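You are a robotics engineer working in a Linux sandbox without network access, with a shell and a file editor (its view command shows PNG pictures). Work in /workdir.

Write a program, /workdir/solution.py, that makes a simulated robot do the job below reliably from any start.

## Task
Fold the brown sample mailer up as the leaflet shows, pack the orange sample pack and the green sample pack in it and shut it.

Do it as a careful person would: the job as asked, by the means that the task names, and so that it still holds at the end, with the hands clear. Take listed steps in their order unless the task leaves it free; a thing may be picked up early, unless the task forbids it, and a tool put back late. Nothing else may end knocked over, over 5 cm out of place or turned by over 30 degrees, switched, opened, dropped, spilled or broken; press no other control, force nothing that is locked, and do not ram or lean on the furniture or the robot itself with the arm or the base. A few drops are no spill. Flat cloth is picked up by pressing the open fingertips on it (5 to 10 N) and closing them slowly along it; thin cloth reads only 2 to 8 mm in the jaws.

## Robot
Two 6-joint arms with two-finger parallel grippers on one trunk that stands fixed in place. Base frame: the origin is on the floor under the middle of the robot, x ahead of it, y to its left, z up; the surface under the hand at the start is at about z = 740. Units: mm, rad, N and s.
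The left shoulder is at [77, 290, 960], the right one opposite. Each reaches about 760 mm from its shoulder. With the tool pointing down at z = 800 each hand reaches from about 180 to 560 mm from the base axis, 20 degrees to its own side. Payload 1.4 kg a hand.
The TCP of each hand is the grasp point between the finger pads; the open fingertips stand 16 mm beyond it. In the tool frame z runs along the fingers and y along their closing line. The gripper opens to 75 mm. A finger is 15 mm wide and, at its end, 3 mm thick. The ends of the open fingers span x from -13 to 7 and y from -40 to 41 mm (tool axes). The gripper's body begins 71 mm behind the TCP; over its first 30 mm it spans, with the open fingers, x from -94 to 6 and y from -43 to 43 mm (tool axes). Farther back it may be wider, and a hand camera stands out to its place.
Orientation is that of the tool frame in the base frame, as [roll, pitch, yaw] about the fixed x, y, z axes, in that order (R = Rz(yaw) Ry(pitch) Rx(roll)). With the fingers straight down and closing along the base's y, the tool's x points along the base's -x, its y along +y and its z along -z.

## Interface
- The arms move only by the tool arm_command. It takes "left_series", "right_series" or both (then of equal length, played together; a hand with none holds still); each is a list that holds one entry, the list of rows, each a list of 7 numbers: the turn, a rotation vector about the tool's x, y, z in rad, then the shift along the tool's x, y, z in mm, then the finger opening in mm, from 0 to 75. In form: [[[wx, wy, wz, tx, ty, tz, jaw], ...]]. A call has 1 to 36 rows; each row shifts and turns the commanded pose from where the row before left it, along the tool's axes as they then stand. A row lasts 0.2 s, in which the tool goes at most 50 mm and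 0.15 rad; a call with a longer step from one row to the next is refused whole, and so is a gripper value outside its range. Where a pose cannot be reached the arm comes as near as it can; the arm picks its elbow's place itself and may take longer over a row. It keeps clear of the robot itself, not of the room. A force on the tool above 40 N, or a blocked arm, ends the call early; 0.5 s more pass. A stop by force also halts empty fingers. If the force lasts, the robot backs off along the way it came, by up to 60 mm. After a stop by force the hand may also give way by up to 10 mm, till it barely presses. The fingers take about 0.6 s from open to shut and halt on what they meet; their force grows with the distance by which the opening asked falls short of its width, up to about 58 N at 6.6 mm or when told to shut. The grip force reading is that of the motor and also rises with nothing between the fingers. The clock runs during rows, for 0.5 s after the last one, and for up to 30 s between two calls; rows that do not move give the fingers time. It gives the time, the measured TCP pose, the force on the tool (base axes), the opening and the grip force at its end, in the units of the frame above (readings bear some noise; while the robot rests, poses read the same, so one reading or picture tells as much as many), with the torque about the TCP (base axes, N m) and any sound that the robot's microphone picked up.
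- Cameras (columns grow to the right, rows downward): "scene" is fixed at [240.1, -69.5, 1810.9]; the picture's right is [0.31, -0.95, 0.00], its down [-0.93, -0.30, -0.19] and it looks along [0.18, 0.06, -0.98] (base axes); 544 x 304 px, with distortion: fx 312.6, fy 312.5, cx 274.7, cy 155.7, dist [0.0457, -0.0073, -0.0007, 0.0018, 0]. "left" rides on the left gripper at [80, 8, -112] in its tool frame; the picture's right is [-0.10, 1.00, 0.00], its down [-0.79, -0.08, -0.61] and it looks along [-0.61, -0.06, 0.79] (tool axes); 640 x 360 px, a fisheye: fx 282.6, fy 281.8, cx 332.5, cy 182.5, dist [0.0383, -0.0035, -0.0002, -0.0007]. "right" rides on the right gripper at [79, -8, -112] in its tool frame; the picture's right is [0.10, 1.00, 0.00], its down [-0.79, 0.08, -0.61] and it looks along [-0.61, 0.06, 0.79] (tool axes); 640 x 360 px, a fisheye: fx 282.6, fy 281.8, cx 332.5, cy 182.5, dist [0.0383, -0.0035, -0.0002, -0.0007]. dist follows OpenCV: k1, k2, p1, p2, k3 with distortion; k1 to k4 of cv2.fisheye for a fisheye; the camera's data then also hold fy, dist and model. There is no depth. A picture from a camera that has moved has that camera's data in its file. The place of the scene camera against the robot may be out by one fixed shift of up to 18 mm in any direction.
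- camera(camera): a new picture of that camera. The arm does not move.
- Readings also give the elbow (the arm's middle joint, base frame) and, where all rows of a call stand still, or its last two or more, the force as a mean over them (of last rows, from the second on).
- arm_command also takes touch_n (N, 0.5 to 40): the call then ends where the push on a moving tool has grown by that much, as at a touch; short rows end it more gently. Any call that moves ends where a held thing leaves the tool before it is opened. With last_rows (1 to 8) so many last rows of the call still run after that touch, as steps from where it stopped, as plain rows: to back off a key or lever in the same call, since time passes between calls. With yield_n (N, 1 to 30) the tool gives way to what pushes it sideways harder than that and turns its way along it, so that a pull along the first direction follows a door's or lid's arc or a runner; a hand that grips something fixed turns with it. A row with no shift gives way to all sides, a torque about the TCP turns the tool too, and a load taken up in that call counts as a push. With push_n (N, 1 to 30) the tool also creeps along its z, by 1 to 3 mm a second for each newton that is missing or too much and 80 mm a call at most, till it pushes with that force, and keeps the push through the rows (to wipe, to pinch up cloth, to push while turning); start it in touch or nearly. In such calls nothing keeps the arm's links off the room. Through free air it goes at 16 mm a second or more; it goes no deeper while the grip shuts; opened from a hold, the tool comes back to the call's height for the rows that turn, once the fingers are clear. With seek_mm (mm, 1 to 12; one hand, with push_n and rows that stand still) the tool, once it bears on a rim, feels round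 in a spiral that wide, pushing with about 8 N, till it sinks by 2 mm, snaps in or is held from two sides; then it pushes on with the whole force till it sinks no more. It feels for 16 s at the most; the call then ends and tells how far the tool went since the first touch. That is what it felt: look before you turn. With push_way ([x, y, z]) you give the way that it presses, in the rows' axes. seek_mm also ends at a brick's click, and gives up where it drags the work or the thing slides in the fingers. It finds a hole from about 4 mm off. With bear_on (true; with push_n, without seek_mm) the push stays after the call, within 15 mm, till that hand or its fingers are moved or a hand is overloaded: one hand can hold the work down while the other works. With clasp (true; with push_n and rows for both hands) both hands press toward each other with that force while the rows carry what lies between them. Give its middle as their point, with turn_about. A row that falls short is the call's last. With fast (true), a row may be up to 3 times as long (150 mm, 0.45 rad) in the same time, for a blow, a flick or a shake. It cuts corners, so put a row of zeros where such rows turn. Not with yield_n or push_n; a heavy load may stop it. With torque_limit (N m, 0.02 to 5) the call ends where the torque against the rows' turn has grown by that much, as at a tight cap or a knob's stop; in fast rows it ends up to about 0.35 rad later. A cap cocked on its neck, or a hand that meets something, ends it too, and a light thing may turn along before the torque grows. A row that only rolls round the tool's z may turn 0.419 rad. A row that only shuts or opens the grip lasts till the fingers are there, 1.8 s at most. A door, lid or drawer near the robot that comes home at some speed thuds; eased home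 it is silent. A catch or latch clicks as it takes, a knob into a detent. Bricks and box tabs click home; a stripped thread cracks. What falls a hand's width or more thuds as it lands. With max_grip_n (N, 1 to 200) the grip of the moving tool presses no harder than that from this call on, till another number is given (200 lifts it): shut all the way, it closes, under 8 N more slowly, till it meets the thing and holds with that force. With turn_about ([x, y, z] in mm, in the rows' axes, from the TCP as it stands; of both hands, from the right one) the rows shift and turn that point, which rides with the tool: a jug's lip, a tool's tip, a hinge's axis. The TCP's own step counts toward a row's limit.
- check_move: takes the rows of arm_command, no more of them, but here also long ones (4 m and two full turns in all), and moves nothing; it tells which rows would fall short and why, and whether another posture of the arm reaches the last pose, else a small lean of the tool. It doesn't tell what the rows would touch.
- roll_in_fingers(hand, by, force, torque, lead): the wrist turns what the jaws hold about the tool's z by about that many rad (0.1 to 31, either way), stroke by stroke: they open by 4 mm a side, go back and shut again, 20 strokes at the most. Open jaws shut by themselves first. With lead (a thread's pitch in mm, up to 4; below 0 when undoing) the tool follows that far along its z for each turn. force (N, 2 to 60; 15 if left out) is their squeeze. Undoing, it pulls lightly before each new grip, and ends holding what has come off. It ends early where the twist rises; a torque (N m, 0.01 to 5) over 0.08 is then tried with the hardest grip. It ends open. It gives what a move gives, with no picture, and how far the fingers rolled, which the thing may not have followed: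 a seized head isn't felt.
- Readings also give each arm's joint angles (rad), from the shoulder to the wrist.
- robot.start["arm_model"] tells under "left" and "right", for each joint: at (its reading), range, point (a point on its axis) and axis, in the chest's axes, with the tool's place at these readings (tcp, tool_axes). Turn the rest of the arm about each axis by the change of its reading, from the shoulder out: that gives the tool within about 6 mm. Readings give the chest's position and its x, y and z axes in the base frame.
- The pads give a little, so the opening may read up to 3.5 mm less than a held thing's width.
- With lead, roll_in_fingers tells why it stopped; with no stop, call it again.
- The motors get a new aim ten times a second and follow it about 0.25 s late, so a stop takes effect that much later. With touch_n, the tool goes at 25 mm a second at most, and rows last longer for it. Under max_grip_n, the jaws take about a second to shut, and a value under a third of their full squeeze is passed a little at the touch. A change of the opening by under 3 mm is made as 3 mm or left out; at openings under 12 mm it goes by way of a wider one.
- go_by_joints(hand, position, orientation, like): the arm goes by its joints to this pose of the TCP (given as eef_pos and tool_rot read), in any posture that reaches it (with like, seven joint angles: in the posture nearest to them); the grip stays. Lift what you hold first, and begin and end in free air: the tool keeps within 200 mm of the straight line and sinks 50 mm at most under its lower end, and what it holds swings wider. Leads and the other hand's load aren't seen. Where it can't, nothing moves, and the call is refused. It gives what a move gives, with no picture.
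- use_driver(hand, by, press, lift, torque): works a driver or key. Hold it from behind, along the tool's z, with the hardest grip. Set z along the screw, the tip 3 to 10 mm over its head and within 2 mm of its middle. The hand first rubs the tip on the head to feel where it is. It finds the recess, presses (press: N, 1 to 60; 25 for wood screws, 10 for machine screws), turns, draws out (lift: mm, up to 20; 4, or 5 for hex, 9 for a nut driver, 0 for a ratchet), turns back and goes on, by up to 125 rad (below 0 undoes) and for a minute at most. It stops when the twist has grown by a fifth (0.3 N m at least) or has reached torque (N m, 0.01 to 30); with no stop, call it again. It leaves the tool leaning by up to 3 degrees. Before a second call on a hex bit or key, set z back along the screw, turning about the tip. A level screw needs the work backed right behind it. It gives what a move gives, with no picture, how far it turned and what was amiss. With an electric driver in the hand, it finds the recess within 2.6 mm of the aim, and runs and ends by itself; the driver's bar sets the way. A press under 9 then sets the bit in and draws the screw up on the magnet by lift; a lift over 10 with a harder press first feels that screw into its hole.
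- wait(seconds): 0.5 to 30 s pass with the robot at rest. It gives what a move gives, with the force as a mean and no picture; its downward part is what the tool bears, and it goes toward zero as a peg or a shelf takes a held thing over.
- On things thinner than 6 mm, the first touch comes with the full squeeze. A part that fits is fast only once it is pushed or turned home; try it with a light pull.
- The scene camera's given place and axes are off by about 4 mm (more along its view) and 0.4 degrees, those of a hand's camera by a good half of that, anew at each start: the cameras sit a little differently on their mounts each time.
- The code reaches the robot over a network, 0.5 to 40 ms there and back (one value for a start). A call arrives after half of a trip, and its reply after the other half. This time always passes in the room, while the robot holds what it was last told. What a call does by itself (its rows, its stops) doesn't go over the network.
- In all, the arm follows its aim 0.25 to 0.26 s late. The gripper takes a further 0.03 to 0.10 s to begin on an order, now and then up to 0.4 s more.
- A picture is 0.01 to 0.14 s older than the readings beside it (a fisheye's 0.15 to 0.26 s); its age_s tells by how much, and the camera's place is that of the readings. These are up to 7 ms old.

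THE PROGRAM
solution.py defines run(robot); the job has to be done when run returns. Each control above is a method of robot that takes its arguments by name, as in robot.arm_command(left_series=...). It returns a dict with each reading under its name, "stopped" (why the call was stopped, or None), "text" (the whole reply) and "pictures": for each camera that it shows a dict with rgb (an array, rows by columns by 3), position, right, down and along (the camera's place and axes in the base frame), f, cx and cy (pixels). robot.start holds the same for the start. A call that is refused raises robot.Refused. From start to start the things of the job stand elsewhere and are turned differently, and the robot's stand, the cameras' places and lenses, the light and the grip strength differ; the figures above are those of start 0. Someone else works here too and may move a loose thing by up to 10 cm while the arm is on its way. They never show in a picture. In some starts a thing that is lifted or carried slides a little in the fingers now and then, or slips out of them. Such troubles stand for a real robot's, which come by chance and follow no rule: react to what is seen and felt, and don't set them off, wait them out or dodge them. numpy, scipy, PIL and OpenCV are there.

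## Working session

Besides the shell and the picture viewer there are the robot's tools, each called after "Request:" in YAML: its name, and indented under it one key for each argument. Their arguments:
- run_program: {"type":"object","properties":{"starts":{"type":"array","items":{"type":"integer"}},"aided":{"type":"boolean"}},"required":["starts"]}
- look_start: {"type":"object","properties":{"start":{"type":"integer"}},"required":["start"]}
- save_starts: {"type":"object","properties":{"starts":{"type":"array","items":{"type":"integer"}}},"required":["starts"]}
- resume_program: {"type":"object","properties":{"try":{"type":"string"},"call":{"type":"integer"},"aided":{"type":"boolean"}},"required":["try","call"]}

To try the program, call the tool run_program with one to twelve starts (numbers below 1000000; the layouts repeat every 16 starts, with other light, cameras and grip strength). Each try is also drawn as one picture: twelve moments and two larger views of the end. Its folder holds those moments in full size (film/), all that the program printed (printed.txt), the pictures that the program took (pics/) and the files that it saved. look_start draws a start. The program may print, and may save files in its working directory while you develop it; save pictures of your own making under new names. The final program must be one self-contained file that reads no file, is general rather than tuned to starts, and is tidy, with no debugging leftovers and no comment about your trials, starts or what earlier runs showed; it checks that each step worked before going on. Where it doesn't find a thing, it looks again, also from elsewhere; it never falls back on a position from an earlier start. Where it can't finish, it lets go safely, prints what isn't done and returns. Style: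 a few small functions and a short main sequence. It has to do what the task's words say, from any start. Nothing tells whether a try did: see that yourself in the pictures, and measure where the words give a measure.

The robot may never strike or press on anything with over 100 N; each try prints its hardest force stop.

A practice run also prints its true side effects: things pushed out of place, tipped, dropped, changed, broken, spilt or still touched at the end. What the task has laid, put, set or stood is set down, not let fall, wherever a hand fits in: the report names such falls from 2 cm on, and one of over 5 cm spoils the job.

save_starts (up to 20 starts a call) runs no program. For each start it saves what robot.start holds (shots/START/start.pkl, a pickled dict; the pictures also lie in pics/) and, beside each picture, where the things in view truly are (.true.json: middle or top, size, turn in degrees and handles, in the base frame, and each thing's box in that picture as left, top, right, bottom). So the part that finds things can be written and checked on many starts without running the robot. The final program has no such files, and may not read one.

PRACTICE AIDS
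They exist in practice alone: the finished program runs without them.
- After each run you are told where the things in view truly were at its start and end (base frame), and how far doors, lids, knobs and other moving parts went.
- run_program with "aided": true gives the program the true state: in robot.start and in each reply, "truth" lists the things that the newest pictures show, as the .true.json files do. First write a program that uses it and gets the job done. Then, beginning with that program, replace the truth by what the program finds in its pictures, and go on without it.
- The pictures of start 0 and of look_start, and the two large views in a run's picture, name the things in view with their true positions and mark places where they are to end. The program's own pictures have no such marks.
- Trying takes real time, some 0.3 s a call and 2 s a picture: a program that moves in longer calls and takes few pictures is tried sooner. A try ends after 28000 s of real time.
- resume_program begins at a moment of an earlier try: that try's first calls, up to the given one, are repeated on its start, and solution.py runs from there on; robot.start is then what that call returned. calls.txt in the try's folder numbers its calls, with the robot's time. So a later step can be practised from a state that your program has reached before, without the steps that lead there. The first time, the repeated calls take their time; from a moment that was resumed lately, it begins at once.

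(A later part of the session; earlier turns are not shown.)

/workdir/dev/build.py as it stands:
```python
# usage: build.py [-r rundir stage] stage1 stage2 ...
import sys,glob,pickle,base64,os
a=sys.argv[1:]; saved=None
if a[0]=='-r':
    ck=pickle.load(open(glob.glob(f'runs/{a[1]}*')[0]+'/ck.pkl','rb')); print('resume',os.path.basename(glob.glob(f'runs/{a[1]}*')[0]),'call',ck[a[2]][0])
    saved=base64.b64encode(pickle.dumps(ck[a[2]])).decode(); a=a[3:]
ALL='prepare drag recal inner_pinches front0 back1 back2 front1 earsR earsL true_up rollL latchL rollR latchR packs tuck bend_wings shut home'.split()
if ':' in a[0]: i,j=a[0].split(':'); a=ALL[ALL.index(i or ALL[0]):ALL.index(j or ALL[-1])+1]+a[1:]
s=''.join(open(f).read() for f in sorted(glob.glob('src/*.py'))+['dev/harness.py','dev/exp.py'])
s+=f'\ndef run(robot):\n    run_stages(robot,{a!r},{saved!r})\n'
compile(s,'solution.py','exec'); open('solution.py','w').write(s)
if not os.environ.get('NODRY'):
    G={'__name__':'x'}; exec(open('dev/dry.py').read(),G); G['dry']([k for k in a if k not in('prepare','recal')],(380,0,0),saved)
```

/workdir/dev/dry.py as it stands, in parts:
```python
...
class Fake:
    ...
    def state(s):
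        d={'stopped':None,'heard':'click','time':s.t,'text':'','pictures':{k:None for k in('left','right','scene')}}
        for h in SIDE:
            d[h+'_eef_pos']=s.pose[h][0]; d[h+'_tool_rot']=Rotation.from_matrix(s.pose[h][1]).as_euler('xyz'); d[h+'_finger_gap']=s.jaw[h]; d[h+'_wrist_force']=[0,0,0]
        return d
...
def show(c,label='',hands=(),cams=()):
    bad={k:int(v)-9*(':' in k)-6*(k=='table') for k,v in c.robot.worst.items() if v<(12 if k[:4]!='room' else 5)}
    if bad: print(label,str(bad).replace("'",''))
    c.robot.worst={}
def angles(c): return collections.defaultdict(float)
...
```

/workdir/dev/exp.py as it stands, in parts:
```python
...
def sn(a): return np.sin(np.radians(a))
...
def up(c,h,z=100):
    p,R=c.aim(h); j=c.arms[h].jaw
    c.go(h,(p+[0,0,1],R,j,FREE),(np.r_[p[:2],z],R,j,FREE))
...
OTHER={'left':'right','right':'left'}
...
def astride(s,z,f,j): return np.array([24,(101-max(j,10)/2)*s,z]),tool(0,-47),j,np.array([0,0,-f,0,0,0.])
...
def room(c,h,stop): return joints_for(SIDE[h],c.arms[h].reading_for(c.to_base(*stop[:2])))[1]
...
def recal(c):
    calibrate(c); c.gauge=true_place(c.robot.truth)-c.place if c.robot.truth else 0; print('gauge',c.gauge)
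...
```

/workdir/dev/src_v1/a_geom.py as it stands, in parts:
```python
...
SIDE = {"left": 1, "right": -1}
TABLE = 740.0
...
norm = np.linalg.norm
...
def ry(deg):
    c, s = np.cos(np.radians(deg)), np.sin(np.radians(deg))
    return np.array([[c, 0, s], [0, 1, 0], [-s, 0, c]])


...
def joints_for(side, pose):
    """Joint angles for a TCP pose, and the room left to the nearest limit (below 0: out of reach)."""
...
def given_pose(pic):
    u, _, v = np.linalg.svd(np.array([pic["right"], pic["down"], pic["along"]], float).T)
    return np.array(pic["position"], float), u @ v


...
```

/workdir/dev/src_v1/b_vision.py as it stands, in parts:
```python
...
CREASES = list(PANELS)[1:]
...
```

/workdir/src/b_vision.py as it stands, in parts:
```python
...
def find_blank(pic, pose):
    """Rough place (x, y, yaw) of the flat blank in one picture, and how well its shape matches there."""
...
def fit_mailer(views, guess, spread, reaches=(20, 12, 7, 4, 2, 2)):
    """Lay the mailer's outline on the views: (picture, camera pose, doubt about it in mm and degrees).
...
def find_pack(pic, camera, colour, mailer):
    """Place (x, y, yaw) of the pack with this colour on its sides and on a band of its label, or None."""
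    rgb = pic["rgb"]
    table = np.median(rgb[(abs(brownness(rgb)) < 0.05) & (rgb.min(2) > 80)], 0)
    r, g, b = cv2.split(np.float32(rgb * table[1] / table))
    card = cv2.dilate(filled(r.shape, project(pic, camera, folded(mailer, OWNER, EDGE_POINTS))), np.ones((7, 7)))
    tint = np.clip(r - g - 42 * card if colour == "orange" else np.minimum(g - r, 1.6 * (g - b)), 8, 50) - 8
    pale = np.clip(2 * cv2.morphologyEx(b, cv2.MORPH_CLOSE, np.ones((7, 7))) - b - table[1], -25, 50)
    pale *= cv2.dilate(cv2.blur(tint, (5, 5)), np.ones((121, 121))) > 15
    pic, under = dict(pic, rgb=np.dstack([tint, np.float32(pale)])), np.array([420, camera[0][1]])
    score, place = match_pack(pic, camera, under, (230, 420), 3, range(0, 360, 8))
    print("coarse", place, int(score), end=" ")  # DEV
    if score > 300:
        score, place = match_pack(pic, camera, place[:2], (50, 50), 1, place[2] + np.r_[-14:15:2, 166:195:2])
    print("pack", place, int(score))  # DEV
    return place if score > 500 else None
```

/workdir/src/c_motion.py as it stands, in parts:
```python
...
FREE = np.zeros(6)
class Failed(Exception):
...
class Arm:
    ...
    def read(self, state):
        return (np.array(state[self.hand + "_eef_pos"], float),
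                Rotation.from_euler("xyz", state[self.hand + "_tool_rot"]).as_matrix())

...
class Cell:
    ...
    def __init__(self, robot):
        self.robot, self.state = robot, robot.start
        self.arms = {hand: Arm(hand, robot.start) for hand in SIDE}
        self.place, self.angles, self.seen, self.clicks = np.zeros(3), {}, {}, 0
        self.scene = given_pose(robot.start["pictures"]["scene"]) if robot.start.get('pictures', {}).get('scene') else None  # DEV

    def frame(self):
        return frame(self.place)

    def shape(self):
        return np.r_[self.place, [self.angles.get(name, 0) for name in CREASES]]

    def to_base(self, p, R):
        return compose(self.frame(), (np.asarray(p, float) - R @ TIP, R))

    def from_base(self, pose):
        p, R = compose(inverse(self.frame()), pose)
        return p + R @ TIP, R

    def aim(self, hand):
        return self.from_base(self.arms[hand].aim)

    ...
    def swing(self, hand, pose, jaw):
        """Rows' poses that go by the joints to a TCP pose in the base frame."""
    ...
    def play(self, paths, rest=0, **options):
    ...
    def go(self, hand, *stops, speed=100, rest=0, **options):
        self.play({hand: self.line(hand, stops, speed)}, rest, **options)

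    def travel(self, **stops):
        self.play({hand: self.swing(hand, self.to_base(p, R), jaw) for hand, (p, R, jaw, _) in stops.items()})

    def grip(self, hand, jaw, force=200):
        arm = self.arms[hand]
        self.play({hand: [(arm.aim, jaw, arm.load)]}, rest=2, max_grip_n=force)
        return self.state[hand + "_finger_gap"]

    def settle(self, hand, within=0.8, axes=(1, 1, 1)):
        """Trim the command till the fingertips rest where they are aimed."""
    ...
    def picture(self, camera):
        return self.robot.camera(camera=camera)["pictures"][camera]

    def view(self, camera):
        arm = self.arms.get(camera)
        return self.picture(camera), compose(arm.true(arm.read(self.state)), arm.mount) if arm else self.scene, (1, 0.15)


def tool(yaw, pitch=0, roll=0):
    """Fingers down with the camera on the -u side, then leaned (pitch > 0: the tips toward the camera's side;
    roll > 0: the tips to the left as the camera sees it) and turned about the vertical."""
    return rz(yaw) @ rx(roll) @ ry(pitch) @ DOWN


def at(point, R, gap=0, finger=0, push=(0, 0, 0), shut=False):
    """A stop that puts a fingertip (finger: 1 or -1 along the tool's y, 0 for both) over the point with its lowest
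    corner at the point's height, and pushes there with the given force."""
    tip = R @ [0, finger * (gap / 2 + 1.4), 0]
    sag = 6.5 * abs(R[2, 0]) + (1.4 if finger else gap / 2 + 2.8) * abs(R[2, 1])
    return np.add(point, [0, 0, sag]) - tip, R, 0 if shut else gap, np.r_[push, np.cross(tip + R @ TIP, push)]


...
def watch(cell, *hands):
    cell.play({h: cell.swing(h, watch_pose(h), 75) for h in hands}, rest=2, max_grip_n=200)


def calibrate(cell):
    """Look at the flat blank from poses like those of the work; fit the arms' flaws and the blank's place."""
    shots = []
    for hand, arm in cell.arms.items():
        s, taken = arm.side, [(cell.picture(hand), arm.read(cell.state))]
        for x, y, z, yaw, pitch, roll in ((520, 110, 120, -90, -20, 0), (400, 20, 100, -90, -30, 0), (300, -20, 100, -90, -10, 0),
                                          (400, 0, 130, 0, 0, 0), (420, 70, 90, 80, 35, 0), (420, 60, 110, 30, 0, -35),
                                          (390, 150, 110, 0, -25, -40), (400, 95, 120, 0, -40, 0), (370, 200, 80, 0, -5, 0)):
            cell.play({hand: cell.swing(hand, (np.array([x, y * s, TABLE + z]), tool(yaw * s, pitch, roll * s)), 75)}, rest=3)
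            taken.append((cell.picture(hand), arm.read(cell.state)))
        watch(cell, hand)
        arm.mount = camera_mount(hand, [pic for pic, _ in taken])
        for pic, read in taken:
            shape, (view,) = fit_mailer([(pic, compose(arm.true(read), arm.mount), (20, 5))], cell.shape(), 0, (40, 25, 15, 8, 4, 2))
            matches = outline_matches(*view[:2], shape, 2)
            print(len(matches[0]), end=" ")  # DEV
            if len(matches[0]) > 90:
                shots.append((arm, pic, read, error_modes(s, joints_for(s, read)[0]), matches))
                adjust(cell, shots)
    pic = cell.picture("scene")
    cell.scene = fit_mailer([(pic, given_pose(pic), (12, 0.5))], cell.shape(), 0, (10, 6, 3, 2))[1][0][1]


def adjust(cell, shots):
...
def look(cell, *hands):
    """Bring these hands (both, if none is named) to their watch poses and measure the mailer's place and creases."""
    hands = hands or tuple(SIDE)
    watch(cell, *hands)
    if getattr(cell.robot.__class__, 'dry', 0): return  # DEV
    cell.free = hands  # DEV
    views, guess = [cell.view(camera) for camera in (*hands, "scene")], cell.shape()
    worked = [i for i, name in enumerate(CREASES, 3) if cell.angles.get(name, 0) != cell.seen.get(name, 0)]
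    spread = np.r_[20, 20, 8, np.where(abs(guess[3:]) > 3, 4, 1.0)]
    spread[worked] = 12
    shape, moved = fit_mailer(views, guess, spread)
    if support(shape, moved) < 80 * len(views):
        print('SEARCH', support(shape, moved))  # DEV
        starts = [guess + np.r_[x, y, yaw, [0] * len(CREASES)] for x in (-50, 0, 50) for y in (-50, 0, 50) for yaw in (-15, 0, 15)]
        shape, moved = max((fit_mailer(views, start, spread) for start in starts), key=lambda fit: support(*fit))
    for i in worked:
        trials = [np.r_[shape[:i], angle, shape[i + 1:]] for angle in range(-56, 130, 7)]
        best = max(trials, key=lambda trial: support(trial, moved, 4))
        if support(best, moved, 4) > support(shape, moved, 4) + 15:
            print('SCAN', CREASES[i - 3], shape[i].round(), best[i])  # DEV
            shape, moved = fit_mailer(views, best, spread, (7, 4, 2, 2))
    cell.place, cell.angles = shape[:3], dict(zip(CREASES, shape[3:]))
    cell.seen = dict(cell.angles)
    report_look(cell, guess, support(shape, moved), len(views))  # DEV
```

```bash
cd /workdir && sed -i 's/return place if score > 500 else None/return place if score > 750 else None/; /print("coarse"/d' src/b_vision.py && python3 - <<'E'
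s=open('src/c_motion.py').read()
s=s.replace("self.place, self.angles, self.seen, self.clicks = np.zeros(3), {}, {}, 0","self.place, self.angles, self.seen, self.locked, self.clicks = np.zeros(3), {}, {}, {}, 0")
s=s.replace("""    views, guess = [cell.view""","""    cell.angles.update(cell.locked)
    cell.seen.update(cell.locked)
    views, guess = [cell.view""").replace("np.where(abs(guess[3:]) > 3, 4, 1.0)]","np.where(abs(guess[3:]) > 3, 4, 1.0) * [name not in cell.locked for name in CREASES]]")
s=s.replace("""def calibrate(cell):
    \"\"\"Look at the flat blank from poses like those of the work; fit the arms' flaws and the blank's place.\"\"\"
    shots = []
""","""def blank_from_above(cell):
    pic = cell.picture("scene")
    place, score = find_blank(pic, given_pose(pic))
    print('blank', place, score)  # DEV
    if score < 0.3:
        raise Failed("the flat mailer was not found")
    return pic, fit_mailer([(pic, given_pose(pic), (0, 0))], np.r_[place, [0] * len(CREASES)], np.r_[20, 20, 8, [0] * len(CREASES)], (6, 3, 2))[0][:3]


def calibrate(cell):
    watch(cell, *SIDE)
    pic, place = blank_from_above(cell)
    for _ in range(3):
        cell.place = before = place
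        survey(cell)
        pic, place = blank_from_above(cell)
        if norm((place - before) * [1, 1, 3]) < 5:
            cell.scene = fit_mailer([(pic, given_pose(pic), (12, 0.5))], cell.shape(), 0, (10, 6, 3, 2))[1][0][1]
            return
    raise Failed("the mailer does not lie still")


def survey(cell):
    \"\"\"Look at the flat blank from poses like those of the work; fit the arms' flaws and the blank's place.\"\"\"
    shots = []
""").replace("""    pic = cell.picture("scene")
    cell.scene = fit_mailer([(pic, given_pose(pic), (12, 0.5))], cell.shape(), 0, (10, 6, 3, 2))[1][0][1]

""","\n")
s=s.replace("""    def travel(self, **stops):
        self.play({hand: self.swing(hand, self.to_base(p, R), jaw) for hand, (p, R, jaw, _) in stops.items()})""","""    def travel(self, rest=0, **stops):
        self.play({hand: self.swing(hand, self.to_base(p, R), jaw) for hand, (p, R, jaw, _) in stops.items()}, rest)""")
open('src/c_motion.py','w').write(s)
E
cat >> dev/exp.py <<'E'
def begin(c): recal(c)
PACK={'left':'orange','right':'green'}
def see_pack(c,h):
    if getattr(c.robot.__class__,'dry',0): return np.array([0,400.*SIDE[h],0])
    found=find_pack(*c.view(h)[:2],PACK[h],c.shape())
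    if found is not None: return np.r_[(np.r_[found[:2]-c.place[:2],0]@c.frame()[1])[:2],(found[2]-c.place[2])%180]
def seek_pack(c,h):
    for x,y,pitch in ((340,370,-10),(300,330,10),(380,300,-25),(330,480,0),(350,200,0)):
        c.play({h:c.swing(h,(np.array([x,y*SIDE[h],TABLE+225]),tool(0,pitch)),75)},rest=3,max_grip_n=200); pack=see_pack(c,h)
        if pack is not None: return pack
    raise Failed('pack not found')
def take(c,h,pack):
    back=80
    for _ in range(10):
        P=lambda R,back:at(np.r_[pack[:2],5]+R@[back/5,0,-back],R,75)
        R,pitch=max(((tool(pack[2]+k,pitch,roll),pitch) for roll in (0,-12,12) for pitch in (-25,-10,5,20) for k in (0,180)),key=lambda o:min(8,*(room(c,h,P(o[0],b)) for b in (0,90)))-0.01*norm(o[0]-c.aim(h)[1])*(back<80))
        c.travel(**{h:P(R,back)},rest=3); before,pack=pack,see_pack(c,h)
        if pack is None: up(c,h,110); pack,back=seek_pack(c,h),80
        elif norm(pack[:2]-before[:2])>15 or abs(sn(pack[2]-before[2]))>0.15: back=80
        elif back>30: back=30
        else:
            c.go(h,P(R,0),speed=50); c.settle(h,1.5); show(c,'around',[h],[h])
            if c.grip(h,0,10)>14: return pack[:2],R,pitch
            c.grip(h,75); back=80
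    raise Failed('pack not taken')
def holds(c,h): return c.state[h+'_finger_gap']>14 or getattr(c.robot.__class__,'dry',0)
def set_aside(c,h):
    for _ in range(3):
        p,R,pitch=take(c,h,seek_pack(c,h)); q,Q=c.from_base((np.array([360,440,800.] if h=='left' else [400,-385,800.]),tool(0,pitch)))
        c.go(h,at([*p,20],R),at([*q[:2],20],Q)); c.go(h,at([*q[:2],5],Q),speed=40,rest=1); done=holds(c,h); c.grip(h,70); c.go(h,at([*q[:2],70],Q,70)); show(c,'aside',[h],[h])
        if done: return watch(c,h)
    raise Failed('pack not set aside')
def stow(c,h):
    s=SIDE[h]; look(c); pack=seek_pack(c,h)
    for _ in range(4):
        if abs(pack[0])<55 and abs(pack[1])<80: return watch(c,h)
        p,R,pitch=take(c,h,pack); c.go(h,at([*p,90],R)); show(c,'lifted',[h],[h])
        P=lambda u,z,lean,j=0,v=0:at([u,v,z],ry(lean)@tool(-90*s,pitch),0)[:2]+(j,FREE); pack=None
        c.travel(**{h:P(-10,100,0,v=230*s)}); c.go(h,P(0,95,0),P(20*s,80,-15*s)); show(c,'over',[h],[h])
        if holds(c,h):
            c.go(h,P(27*s,40,-15*s)); c.go(h,P(27*s,13,-15*s),speed=40); show(c,'down',[h],[h]); u,lean=(28,-15) if s>0 else (-13,0)
            c.go(h,P(u,9-lean/4,lean),speed=30,rest=1); c.grip(h,50); c.go(h,P(u+lean/4,30,lean,50),P(u+lean,95,lean,50))
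        c.go(h,P(0,110,0,75,70*s),rest=3); pack=see_pack(c,h); print(pack); c.go(h,P(-10,110,0,75,230*s))
        if pack is None: pack=seek_pack(c,h)
        if getattr(c.robot.__class__,'dry',0): return watch(c,h)
    raise Failed('pack not stowed')
def latch(c,h):
    s=SIDE[h]; o=OTHER[h]; P=lambda *a:astride(s,*a); c.clicks=0
    c.go(h,P(16,0,13),P(14,3,19),speed=20,rest=1,max_grip_n=200); z,f=13,5
    for want in (23,27,30):
        while f<28:
            c.go(h,P(z,f,19),speed=20,rest=2); print(round(c.state[h+'_wrist_force'][2]),end=' ')
            if c.state[h+'_wrist_force'][2]>want and f>7: break
            z,f=max(10,z-0.7),f+2.5
        show(c,'pressed %d'%f,[h],[o])
        for j in (14,0,10,13,0,11,14):
            c.go(h,P(z,f+2,j),speed=20,rest=5,max_grip_n=200 if j else 40); show(c,'j%d'%j,[h],[o])
            if c.clicks: break
        if c.clicks: break
    else: raise Failed('no click')
    c.go(h,P(z,f+2,14),rest=2); c.go(h,P(9,3,14)); c.go(h,P(9,3,0),rest=2,max_grip_n=25); show(c,'holds',[h],[o]); c.locked.update({h+' outer':90,h+' rim':88,h+' inner':91,h+' front ear':90,h+' back ear':90}); c.angles.update(c.locked)
E
python3 dev/tidy.py true_pack; sed -i "s/d\[h+'_finger_gap'\]=s.jaw\[h\]/d[h+'_finger_gap']=max(15,s.jaw[h])/" dev/dry.py; python3 dev/build.py : | grep -E "resume|body|room|cam|arm|table|time" | cut -c1-150; python3 - <<'E'
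exec(open('/workdir/dev/load.py').read())
for x,y,pitch in ((340,370,-10),(300,330,10),(380,300,-25),(330,480,0),(350,200,0)): print(joints_for(1,(np.array([x,y,TABLE+225]),tool(0,pitch))))
E
```

```text
deep {table: -2}
45 {body: 9, rfin:front: -3}
under {arm: 9, armtrue: 7, rfin:right inner: 0}
time 576
(array([-13.4,   4. , 103. ,  63.3,  87.7, -13.2]), np.float64(24.680353959279614))
(array([-5.5, 12.1, 97.1, 80.7, 91. , -5.4]), np.float64(7.291198184020843))
(array([ -0. ,  -2.8, 111.6,  46.2,  90. ,  -0. ]), np.float64(41.83331170825373))
(array([-29.8,  19.9,  84.6,  75.6,  90. , -29.8]), np.float64(12.439941908351798))
(array([16.7, 16.8, 88.6, 74.6, 90. , 16.7]), np.float64(13.434697413404734))
```

```bash
cd /workdir && wc -l solution.py src/*.py dev/exp.py dev/harness.py && cat dev/exp.py
```

```text
   980 solution.py
   145 src/a_geom.py
    59 src/b_mailer.py
   168 src/b_vision.py
   284 src/c_motion.py
   252 dev/exp.py
    69 dev/harness.py
  1957 total

def begin(c): recal(c)
def sn(a): return np.sin(np.radians(a))
def cs(a): return np.cos(np.radians(a))
def hold(c,h,u,v,R,f=20,j=0,z=3,high=100):
    c.travel(**{h:at([u,v,high],R,j)})
    c.go(h,at([u,v,z+6],R,j),at([u,v,z+1],R,j),at([u,v,z],R,j,push=(0,0,-f))); show(c,'hold',[h])
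def up(c,h,z=100):
    p,R=c.aim(h); j=c.arms[h].jaw
    c.go(h,(p+[0,0,1],R,j,FREE),(np.r_[p[:2],z],R,j,FREE))
def pinch(c,h,name,crease,az,L,yaw,pitch,top,need,f=24):
    d=np.array([cs(az),sn(az),0]); s=int(np.sign(tool(yaw)[:,1]@d)); j=min(75,L+12); o=np.array([*crease,0.]); Z=np.array([0,0,1.])
    T=lambda r:tool(yaw,pitch-max(r,0)*0.3,s*r); R=T(-3)
    for _ in range(3):
        c.travel(**{h:at(o+d*(L+8)+80*Z,R,j,s)}); c.go(h,at(o+d*(L+8)+4*Z,R,j,s),max_grip_n=200); c.settle(h,1.0)
        c.go(h,at(o+d*(L+7),R,j,s),at(o+d*(L+1.5),R,j,s,-2*Z),speed=15); show(c,'edge',[h])
        c.go(h,at(o+d*(L-j-1.5)+3*Z,R,j,-s,-f*Z),speed=25); show(c,'down',[h])
        def P(r):
            b=np.interp(r,[0,top],[9,2]); p,R,_,load=at(o-d*(b+1.5)+3*Z,T(r),L+b-r/20,-s,-f*Z); return p,R,L+b-3-r/15,load
        c.go(h,(*P(-3)[:2],L+6,P(-3)[3]),rest=2,max_grip_n=16); show(c,'shut',[h])
        c.go(h,*[P(r) for r in np.linspace(0,top/2,4)],speed=40); show(c,'half',[h],[h])
        c.go(h,*[P(r) for r in np.linspace(top/2,top,4)],speed=40); show(c,'rolled',[h],[h]); p,Q,g,load=P(top)
        c.go(h,(p,Q,g,load/3)); c.go(h,at(o-d*3+4*Z,Q,75,-s),rest=2,max_grip_n=200)
        c.go(h,at(o+d*L/2+70*Z,R,75)); c.angles[name]=need+3; look(c)
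        if c.angles[name]>need: return
def back1(c):
    h='right'; v=-15; T=lambda r:tool(90,-25,r)
    c.go(h,at([-106,v,30],T(-12),75,1),at([-106,v,12],T(-12),75,1,(0,0,-3)),at([-106,v,3],T(-12),75,1,(0,0,-12)),speed=50); show(c,'seesaw',[h])
    c.travel(left=fork(25,75,185)); c.go('left',fork(4.5,75,170),fork(4.5,75),speed=80)
    c.go('left',fork(22),speed=60); show(c,'deep',['left'],['left'])
    c.go(h,at([-30,v,3],T(0),75,-1,(0,0,-18)),at([-30,v,3],T(14),75,-1,(0,0,-22)),speed=40)
    c.go(h,at([-30,v,3],T(14),20,-1,(0,0,-22)),at([-30,v,3],T(-2),20,-1,(0,0,-22)),speed=20); show(c,'held',[h],['left'])
    h='left'
    c.go(h,*[fork(a) for a in range(25,81,5)],speed=90); c.go(h,lidgrip(80,87,14),speed=40); show(c,'top',[h],[h])
    c.grip(h,0,45); show(c,'grip',[h],[h])
def back2(c,top=164,a=80):
    h='left'; c.angles.update(back=156,lid=-81)
    overbend(c,h,lambda B,f:lidgrip(B,np.interp(B,[80,105,150],[87,76,a]),0,f),1,88,top,0.25,24); c.angles.update(back=94,lid=-30)
    c.go(h,*[lidgrip(B,a) for B in range(154,93,-5)],speed=60); c.grip(h,40)
    c.go(h,fork(72,50,B=94,lag=0),fork(50,60,B=94,lag=0),fork(50,60,190,B=94,lag=0)); show(c,'out',[h],[h]); c.angles.update({'back':90,'lid':-41,'left back ear':-45,'right back ear':-45})
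OTHER={'left':'right','right':'left'}
def inner_pinches(c):
    for h,s in SIDE.items(): pinch(c,h,h+' inner',(-10,168*s),90*s,59.8,0,-8,40,11)
def ears(c,h): look(c,h); ear(c,h,-1); ear(c,h,1)
def front0(c): pinch(c,'right','front',(-61.5,35),180,62.5,90,-14,45,17)
def front1(c,top=156):
    h='right'; v=-25; R=tool(90,-43,-12); L=tool(-90,-44)
    up(c,h,70); look(c)
    c.travel(right=at([-135,v,70],R),left=at([20,220,130],tool(-45,-35)))
    hold(c,'left',14,8,L,26,high=80); c.go('left',at([14,8,3],L,push=(-3,0,-26)))
    def P(a,f=5,off=0):
        w=np.clip((a-60)/40,0,1); r=62-12*w; g=np.interp(a,[10,15,35,60,110,130],[-2,-6,-6,0,0,1])
        return at([-61.5-r*cs(a)-(4+off)*sn(a),v,max(1,1.5+r*sn(a)-14*(1-w)-(2+off)*cs(a)*w)],R,push=np.array([f*sn(a)-g*cs(a),0,(f*cs(a)+g*sn(a))*np.clip((a-15)/15,0,1)]))
    c.go(h,at([-131,v,10],R)); c.go(h,at([-131,v,2],R),*[P(a) for a in np.arange(10,46,5)],speed=40); show(c,'45',[h],[h])
    c.go(h,*[P(a) for a in np.arange(50,121,5)],speed=50); show(c,'120',[h],[h]); c.angles['front']=150
    overbend(c,h,P,-1,121,top,0.15,17); c.angles.update({'front':90,'left front ear':-24,'right front ear':-24})
    c.go(h,*[P(a,0,8) for a in np.arange(145,75,-10)],speed=80)
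    up(c,h); show(c,'out',[h],[h])
def roll(c,h):
    s=SIDE[h]; o=OTHER[h]
    c.go(h,*roll_path(s,[(81,111,101,28),(69,107,107,27),(60,99,112,25),(52,89,114,23),(47,78,113,22),(46,64,112,20),(48,49,110,16),(55,35,104,12),(66,25,102,6),(78,21,102,2),(87,20,100,0)]),speed=50,rest=1); show(c,260,[h],[o])
def roll_path(s,pts,u=20):
    return [at([u,s*v,z],tool(0,-47,-r*s),(w-v)/cs(r),-s) for v,z,w,r in pts]
def anchor(c,h):
    s=SIDE[h]; o=OTHER[h]; up(c,o,110); look(c); hold(c,h,0,25*s,tool(-85*s,-30),22,high=100)
def flap(s,a,r,u=-3,pitch=-22): return at([u,s*(101+r*cs(a)),r*sn(a)],tool(0,pitch,-s*np.interp(a,[0,30,90],[47,50,30])))
def sweep(c,h):
    s=SIDE[h]; look(c,h); c.travel(**{h:flap(s,30,165)}); c.go(h,flap(s,6,150)); c.go(h,flap(s,0.8,140),speed=40); c.settle(h,1); c.go(h,flap(s,0.9,122),speed=40); show(c,'under',[h],[h]); c.angles[h+' inner']=0
    c.go(h,*[flap(s,a,np.interp(a,[5,30,90],[119,112,108]),np.interp(a,[40,90],[-3,17]),np.interp(a,[40,90],[-22,-47])) for a in (*range(5,85,10),87)],speed=80); show(c,'up',[h],[h])
def dwell(c,t=8): c.state=c.robot.wait(seconds=t)
def fork(a,jaw=26,v=70,r=140,B=None,lag=8):
    R=tool(0,-9-(v-70)/7+np.interp(a,[60,140],[0,8]),-np.interp(a,[50,110,140],[81,68,66]))@rz(max(a-lag,3)); B=a if B is None else B
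    p=np.array([61.5+63*cs(B)+(r-63)*cs(a),v,63*sn(B)+(r-63)*sn(a)])
    return p-R@[6.5,jaw/2,0],R,jaw,FREE
def lidgrip(B,a,jaw=0,f=0,v=68,d=77,lean=28):
    p=np.array([61.5+63*cs(B)+d*cs(a),v,1.5+63*sn(B)+d*sn(a)]); R=ry(-a)@tool(0,lean,-90); F=f*np.array([-sn(B),0,cs(B)])
    return p,R,jaw,np.r_[F,np.cross(R@TIP-[d*cs(a),0,d*sn(a)],F)]
def be(s,end,e,r=42,off=0,dv=0,z=None):
    R=ry(end*np.interp(e,[-40,-5,35,100,150],[3,17,17,-15,-24] if end>0 else [0,16,16,0,0]))@tool((np.interp(e,[20,100],[93,82]) if end>0 else 76)*s,np.interp(e,[-40,0,90],[40,36,32]))
    return np.array([end*(61.5-r*sn(e)+(off+4)*cs(e)),s*(94.8+dv+r*cs(e)+(off+1.5)*sn(e)),z or np.interp(e,[-40,0,70,160],[34,24,30,16])])-R@[6.5,0,0],R,0,FREE
def ear(c,h,end,top=162):
    s=SIDE[h]; P=lambda *a,**k:be(s,end,*a,**k); name=h+(' back ear' if end>0 else ' front ear')
    for _ in range(3):
        p,R,_,_=P(-55,62,dv=45); c.travel(**{h:at([p[0]*0.7,230*s,130],tool(20*s,5))}); c.travel(**{h:(p+[0,0,30],R,0,FREE)})
        c.go(h,P(-65,62,dv=20),P(-65,62,dv=-12),P(-45,56,dv=-18),P(-20,56,dv=-18),speed=70); c.angles[name]=178
        c.go(h,*[P(e,np.interp(e,[30,70],[38,42])) for e in np.linspace(0,top,28)],speed=50,rest=3); show(c,'ear',[h],[h]); dwell(c,5)
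        c.go(h,*[P(e,off=3,z=16) for e in (130,110,90,70)],P(60,dv=60,z=50)); c.angles[name]=90; look(c,h)
        if c.angles[name]>70: return
def square(c,h):
    s=SIDE[h]; R=tool(86*s,50); c.travel(**{h:at([0,230*s,130],tool(20*s,5))}); c.travel(**{h:at([0,170*s,90],R,72)}); P=lambda z,j,f=0: at([2,72*s,z],R,j,0,(0,0,-f))
    c.go(h,at([0,150*s,85],R,72),P(80,72)); c.go(h,P(66,72),P(58,72,5),speed=30); c.go(h,P(55,56,8),P(52,38,9),speed=8,rest=1); show(c,'square',[h],[h])
    c.go(h,P(80,38),at([0,170*s,110],R,0)); show(c,'squared',[h],[h]); c.angles.update(front=90,back=90)
def ease(c,h,end,to=87.8):
    s=SIDE[h]; R=tool(76*s,20); c.travel(**{h:at([0,230*s,130],tool(20*s,5))}); c.travel(**{h:at([0,170*s,110],R)}); P=lambda u,z=52: (np.array([end*u,54*s,z]),R,0,FREE)
    c.go(h,P(10,100),P(40,90),P(44)); c.go(h,P(48),speed=20); c.settle(h,0.7); c.go(h,P(60+62.5*cs(to)-6.5),speed=15,rest=1); show(c,'eased',[h],[h])
    c.go(h,P(45),P(20,100),at([0,170*s,120],tool(60*s,20)))
def latch(c,h):
    s=SIDE[h]; o=OTHER[h]; P=lambda *a:astride(s,*a); c.clicks=0
    c.go(h,P(16,0,13),P(14,3,19),speed=20,rest=1,max_grip_n=200); z,f=13,5
    for want in (23,27,30):
        while f<28:
            c.go(h,P(z,f,19),speed=20,rest=2); print(round(c.state[h+'_wrist_force'][2]),end=' ')
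            if c.state[h+'_wrist_force'][2]>want and f>7: break
            z,f=max(10,z-0.7),f+2.5
        show(c,'pressed %d'%f,[h],[o])
        for j in (14,0,10,13,0,11,14):
            c.go(h,P(z,f+2,j),speed=20,rest=5,max_grip_n=200 if j else 40); show(c,'j%d'%j,[h],[o])
            if c.clicks: break
        if c.clicks: break
    else: raise Failed('no click')
    c.go(h,P(z,f+2,14),rest=2); c.go(h,P(9,3,14)); c.go(h,P(9,3,0),rest=2,max_grip_n=25); show(c,'holds',[h],[o]); c.locked.update({h+' outer':90,h+' rim':88,h+' inner':91,h+' front ear':90,h+' back ear':90}); c.angles.update(c.locked)
def astride(s,z,f,j): return np.array([24,(101-max(j,10)/2)*s,z]),tool(0,-47),j,np.array([0,0,-f,0,0,0.])
def release(c,h):
    s=SIDE[h]; R=tool(0,-47); c.go(h,at([24,95*s,14],R,c.arms[h].jaw),speed=20); c.grip(h,30); c.go(h,at([-10,95*s,100],R,30),at([-30,230*s,120],tool(-20*s,-20),30)); watch(c,h); show(c,'released',[h],['scene'])
def stow(c,h):
    s=SIDE[h]; look(c); pack=seek_pack(c,h)
    for _ in range(4):
        if abs(pack[0])<55 and abs(pack[1])<80: return watch(c,h)
        p,R,pitch=take(c,h,pack); c.go(h,at([*p,90],R)); show(c,'lifted',[h],[h])
        P=lambda u,z,lean,j=0,v=0:at([u,v,z],ry(lean)@tool(-90*s,pitch),0)[:2]+(j,FREE); pack=None
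        c.travel(**{h:P(-10,100,0,v=230*s)}); c.go(h,P(0,95,0),P(20*s,80,-15*s)); show(c,'over',[h],[h])
        if holds(c,h):
            c.go(h,P(27*s,40,-15*s)); c.go(h,P(27*s,13,-15*s),speed=40); show(c,'down',[h],[h]); u,lean=(28,-15) if s>0 else (-13,0)
            c.go(h,P(u,9-lean/4,lean),speed=30,rest=1); c.grip(h,50); c.go(h,P(u+lean/4,30,lean,50),P(u+lean,95,lean,50))
        c.go(h,P(0,110,0,75,70*s),rest=3); pack=see_pack(c,h); print(pack); c.go(h,P(-10,110,0,75,230*s))
        if pack is None: pack=seek_pack(c,h)
        if getattr(c.robot.__class__,'dry',0): return watch(c,h)
    raise Failed('pack not stowed')
def on_lid(a,along,v,n=0): return np.array([62.5+along*cs(a)-n*sn(a),v,64.6+along*sn(a)+n*cs(a)])
def tuckgrip(s,a,t,jaw=0,v=62,d=36,lean=35): return on_lid(a,119.4+d*cs(t-a),v*s,d*sn(t-a)),ry(-t)@tool(0,lean,-90*s),jaw,FREE
def bend_tuck(c,h='right',top=168,to=108):
    s=SIDE[h]; look(c,h); a=c.angles['back']+c.angles['lid']; P=lambda *x,**k:tuckgrip(s,*x,lean=25,**k)
    p,R,_,_=P(a,90); q=P(a,a)[0]
    c.travel(**{h:(q+[0,90*s,20],R,55,FREE)}); c.go(h,(q+[0,40*s,0],R,55,FREE),(q,R,55,FREE)); c.go(h,P(a,90,8),speed=30); c.grip(h,0,15); show(c,'has tuck',[h],[h]); c.angles['tuck']=32
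    c.go(h,*[P(a,t) for t in np.linspace(90,top,12)],speed=60); c.angles['tuck']=top-a; dwell(c,4); show(c,'bent',[h],[h])
    c.go(h,*[P(b,top-3) for b in np.linspace(a,to,8)],speed=60,rest=12); c.angles.update(tuck=60,lid=0); show(c,'raised',[h],[h]); c.grip(h,55); show(c,'open',[h],[h])
    c.go(h,P(to-12,top-10,55,v=170)); show(c,'out',[h],[h])
def both(c,stops,speed=100,rest=0,**k): c.play({h:c.line(h,stops(s),speed) for h,s in SIDE.items()},rest,**k)
def clamp(c,h):
    s=SIDE[h]; R=tool(0,-50); look(c); c.travel(**{h:at([-20,200*s,110],R,40)}); c.go(h,at([-30,95*s,90],R,40),at([-18,95*s,30],R,40),rest=1); c.grip(h,0,25); c.go(h,at([-18,95*s,30],R,push=(0,0,-5))); show(c,'clamped',[h],['scene'])
def unclamp(c,h):
    s=SIDE[h]; p,R=c.aim(h); c.go(h,(p,R,0,FREE)); c.grip(h,36); c.go(h,at([-14,95*s,75],tool(0,-44),36),at([-14,220*s,90],tool(0,-44),36)); show(c,'released',[h],['scene'])
def carry(c,h,to):
    p,R=c.aim(h); c.place=np.array(to,float); c.go(h,(p,R,0,FREE),speed=40,rest=2); show(c,'carried',[h],['scene'])
def winggrip(s,a,W,jaw=0,d=36,along=62):
    return on_lid(a,along,s*(86.7+d*cs(W)),d*sn(W)),ry(-a)@rx(s*max(W,14))@tool(0,18,-90*s),jaw,FREE
def peek(c,label):
    c.picture('left'); A=c.robot.truth; c.picture('right')
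    if A: c.robot.truth=A+c.robot.truth
    show(c,label)
def bend_wings(c,top=118,gap=19):
    look(c); a=c.angles['back']+c.angles['lid']; H=list(SIDE); P=wingpush
    c.travel(**{h:winggrip(s,a,0,50,d=110) for h,s in SIDE.items()}); both(c,lambda s:[winggrip(s,a,0,50)]); both(c,lambda s:[winggrip(s,a,0,12)],rest=1); both(c,lambda s:[winggrip(s,a,14,0)],rest=2,max_grip_n=15); show(c,'has wings',H,['left'])
    both(c,lambda s:[winggrip(s,a,W) for W in (30,45,30,20)],70)
    for h,s in SIDE.items():
        c.go(h,*[winggrip(s,a,w) for w in np.linspace(20,top,14)],speed=70); c.angles[h+' wing']=top; dwell(c,4); peek(c,'bent'); c.angles[h+' wing']=66
        c.go(h,*[winggrip(s,a,w) for w in np.linspace(top,66,6)]); c.grip(h,24); c.go(h,winggrip(s,a,66,24,d=75),winggrip(s,a,40,24,d=80),P(s,a,130,60,25)); peek(c,'off')
        c.angles[h+' wing']=156; c.go(h,P(s,a,110,60,25)); c.go(h,P(s,a,75,55,27),P(s,a,66,33),P(s,a,55,28,26),P(s,a,52,gap,gap-1.5),speed=40,rest=2); show(c,'pinch',[h]); peek(c,'')
    dwell(c,6); peek(c,'dwelt'); both(c,lambda s:[P(s,a,60,34,30),P(s,a,90,40,32),P(s,a,150,40,30)]); c.angles.update({'left wing':90,'right wing':90}); peek(c,'off'); dwell(c,3); peek(c,'later')
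def corner(a,T=108,wide=0,v=-5):
    d=np.interp(a,[95,120,150,165,180],[32,38,36,22,0]); A,A0=(on_lid(a,119.4+d*cs(t)+1.5*sn(t),v,d*sn(t)-1.5*cs(t)) for t in (T,T if a>99 else 108)); B=on_lid(a,np.interp(a,[90,120,150],[99,90,84]),v,-1.5)
    R=ry(np.degrees(np.arctan2(A0[2]-B[2],B[0]-A0[0]))-wide/3-max(0,110-a)/3)@tool(90,-40); gap=norm(A0-B)+wide
    return A-R[:,1]*gap/2+[0,0,3.5],R,gap,FREE
def shut(c):
    look(c); a=c.angles['back']+c.angles['lid']; h='right'; L=ry(15)@tool(-88,-40)
    c.travel(right=at([20,-180,215],tool(90,-35),60),left=at([70,190,120],L)); peek(c,'ready')
    c.go(h,(corner(a,45,22)[0]+[-30,-60,22],*corner(a,45,22)[1:]),(corner(a,45,22)[0]+[8,0,22],*corner(a,45,22)[1:])); c.go(h,*[corner(a,T,w) for T,w in ((45,22),(65,18),(80,8),(90,0))],speed=40); c.angles['tuck']=90; peek(c,'on')
    for b in (100,110,120,130,140,150,157,165,172,178):
        if b==140: c.go('left',at([115,40,60],L),at([105,-8,35],L)); c.go('left',at([65,-8,35],L,push=(-3,0,0)),speed=40); peek(c,'block')
        T=np.interp(b,[130,140,158,178],[90,118,118,90]); c.angles.update({'lid':b-90,'tuck':T,'left wing':88,'right wing':88}); c.go(h,corner((a+b)/2,T),corner(b,T),speed=40); a=b; show(c,b,[h],[h])
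        if norm(c.tip(h)[0]-c.aim(h)[0])>25: return
def wingpush(s,a,v,jaw,n=30,along=65,lean=20): return on_lid(a,along,s*v,n-jaw/2),ry(-a)@tool(0,lean,-90*s),jaw,FREE
def home(c):
    h='right'; R=tool(90,-30); L=ry(15)@tool(-88,-40); j=c.arms[h].jaw
    c.go('left',at([80,-8,35],L),speed=30); c.go('left',at([105,30,50],L),at([70,190,120],L)); c.go(h,at([-50,-5,90],R,j),at([-42,0,80],R),speed=40); show(c,'off',[h],[h])
    for f in (5,10): c.go(h,at([-42,0,66],R,push=(0,0,-f)),speed=30,rest=2); show(c,f,[h],[h])
    up(c,h,120); look(c)
def room(c,h,stop): return joints_for(SIDE[h],c.arms[h].reading_for(c.to_base(*stop[:2])))[1]
def take(c,h,pack):
    back=80
    for _ in range(10):
        P=lambda R,back:at(np.r_[pack[:2],5]+R@[back/5,0,-back],R,75)
        R,pitch=max(((tool(pack[2]+k,pitch,roll),pitch) for roll in (0,-12,12) for pitch in (-25,-10,5,20) for k in (0,180)),key=lambda o:min(8,*(room(c,h,P(o[0],b)) for b in (0,90)))-0.01*norm(o[0]-c.aim(h)[1])*(back<80))
        c.travel(**{h:P(R,back)},rest=3); before,pack=pack,see_pack(c,h)
        if pack is None: up(c,h,110); pack,back=seek_pack(c,h),80
        elif norm(pack[:2]-before[:2])>15 or abs(sn(pack[2]-before[2]))>0.15: back=80
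        elif back>30: back=30
        else:
            c.go(h,P(R,0),speed=50); c.settle(h,1.5); show(c,'around',[h],[h])
            if c.grip(h,0,10)>14: return pack[:2],R,pitch
            c.grip(h,75); back=80
    raise Failed('pack not taken')
def set_aside(c,h):
    for _ in range(3):
        p,R,pitch=take(c,h,seek_pack(c,h)); q,Q=c.from_base((np.array([360,440,800.] if h=='left' else [400,-385,800.]),tool(0,pitch)))
        c.go(h,at([*p,20],R),at([*q[:2],20],Q)); c.go(h,at([*q[:2],5],Q),speed=40,rest=1); done=holds(c,h); c.grip(h,70); c.go(h,at([*q[:2],70],Q,70)); show(c,'aside',[h],[h])
        if done: return watch(c,h)
    raise Failed('pack not set aside')
def drag(c,goal=(386,0,0),f=5):
    lag={s:9 for s in (1,-1)}
    for _ in range(6):
        start=c.place.copy(); d=np.array(goal)-start
        if norm(d*[1,0.8,3])<7: break
        spot={s:rz(-d[2]/2-start[2])@[0,100*s,0] for s in lag}; where=lambda pl,s:compose(frame(pl),(spot[s],DOWN))[0]
        way={s:where(goal,s)-where(start,s) for s in lag}; way={s:w/max(norm(w),4) for s,w in way.items()}
        P=lambda s,z,f=0,t=0: at(spot[s]+[0,0,z]+c.frame()[1].T@way[s]*lag[s]*t*(f>0),tool(-90*s-start[2]-d[2]*t,-15),push=(0,0,-f))
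        c.travel(**{h:P(s,60) for h,s in SIDE.items()}); both(c,lambda s:[P(s,12)]); both(c,lambda s:[P(s,4),P(s,3,f)],30); show(c,'down',SIDE)
        paths={h:[] for h in SIDE}
        for t in np.linspace(0,1,int(norm(d*[1,1,2])/8)+6):
            c.place=start+d*t
            for h,s in SIDE.items(): paths[h].append((c.to_base(*P(s,3,f,t)[:2]),0,c.arms[h].load))
        c.play(paths,rest=1); show(c,'dragged',SIDE); both(c,lambda s:[P(s,8,0,1),P(s,60,0,1)]); look(c)
        for s in lag: lag[s]=np.clip(lag[s]+0.7*(where(goal,s)-where(c.place,s))@way[s],2,25)
        print('lag',lag[1].round(),lag[-1].round())
def prepare(c):
    begin(c)
    for h in SIDE: set_aside(c,h)
def true_up(c,h='left'):
    for _ in range(4):
        look(c,h); F,B=c.angles['front'],c.angles['back']
        if min(F,B)<85: square(c,h)
        elif max(F,B)>90.3: ease(c,h,1 if B>F else -1)
        else: return
    raise Failed('not square')
def packs(c): release(c,'right'); release(c,'left'); stow(c,'left'); stow(c,'right')
def tuck(c): clamp(c,'left'); carry(c,'left',(388,5,-2)); bend_tuck(c); carry(c,'left',(376,0,-1)); unclamp(c,'left')
def earsR(c): ears(c,'right')
def earsL(c): anchor(c,'right'); ears(c,'left')
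def recal(c):
    calibrate(c); c.gauge=true_place(c.robot.truth)-c.place if c.robot.truth else 0; print('gauge',c.gauge)
def overbend(c,h,P,end,a,top,flex,most):
    f=6
    for _ in range(30):
        c.go(h,P(a,f),speed=40); lag=(c.aim(h)[0]-c.tip(h)[0])@[-end*sn(a),0,cs(a)]+flex*f; print('%d:%.0f/%.0f'%(a,lag,f),end=' ')
        if a==top and (lag<2 or f>=most): break
        f=np.clip(f+np.interp(a,[110,150],[0.25,0.5])*np.clip(lag,-6,10),3,most); a=min(top,a+10*(lag<8))
    print(); show(c,'over',[h],[h]); c.go(h,P(top,f*0.6)); dwell(c,7); show(c,'dwelt',[h],[h])
def rollL(c): sweep(c,'left'); roll(c,'left')
def rollR(c): up(c,'right',110); sweep(c,'right'); roll(c,'right')
def latchL(c): latch(c,'left')
def latchR(c): latch(c,'right')
PACK={'left':'orange','right':'green'}
def see_pack(c,h):
    if getattr(c.robot.__class__,'dry',0): return np.array([0,400.*SIDE[h],0])
    found=find_pack(*c.view(h)[:2],PACK[h],c.shape())
    if found is not None: return np.r_[(np.r_[found[:2]-c.place[:2],0]@c.frame()[1])[:2],(found[2]-c.place[2])%180]
def seek_pack(c,h):
    for x,y,pitch in ((340,370,-10),(300,330,10),(380,300,-25),(330,480,0),(350,200,0)):
        c.play({h:c.swing(h,(np.array([x,y*SIDE[h],TABLE+225]),tool(0,pitch)),75)},rest=3,max_grip_n=200); pack=see_pack(c,h)
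        if pack is not None: return pack
    raise Failed('pack not found')
def holds(c,h): return c.state[h+'_finger_gap']>14 or getattr(c.robot.__class__,'dry',0)
```

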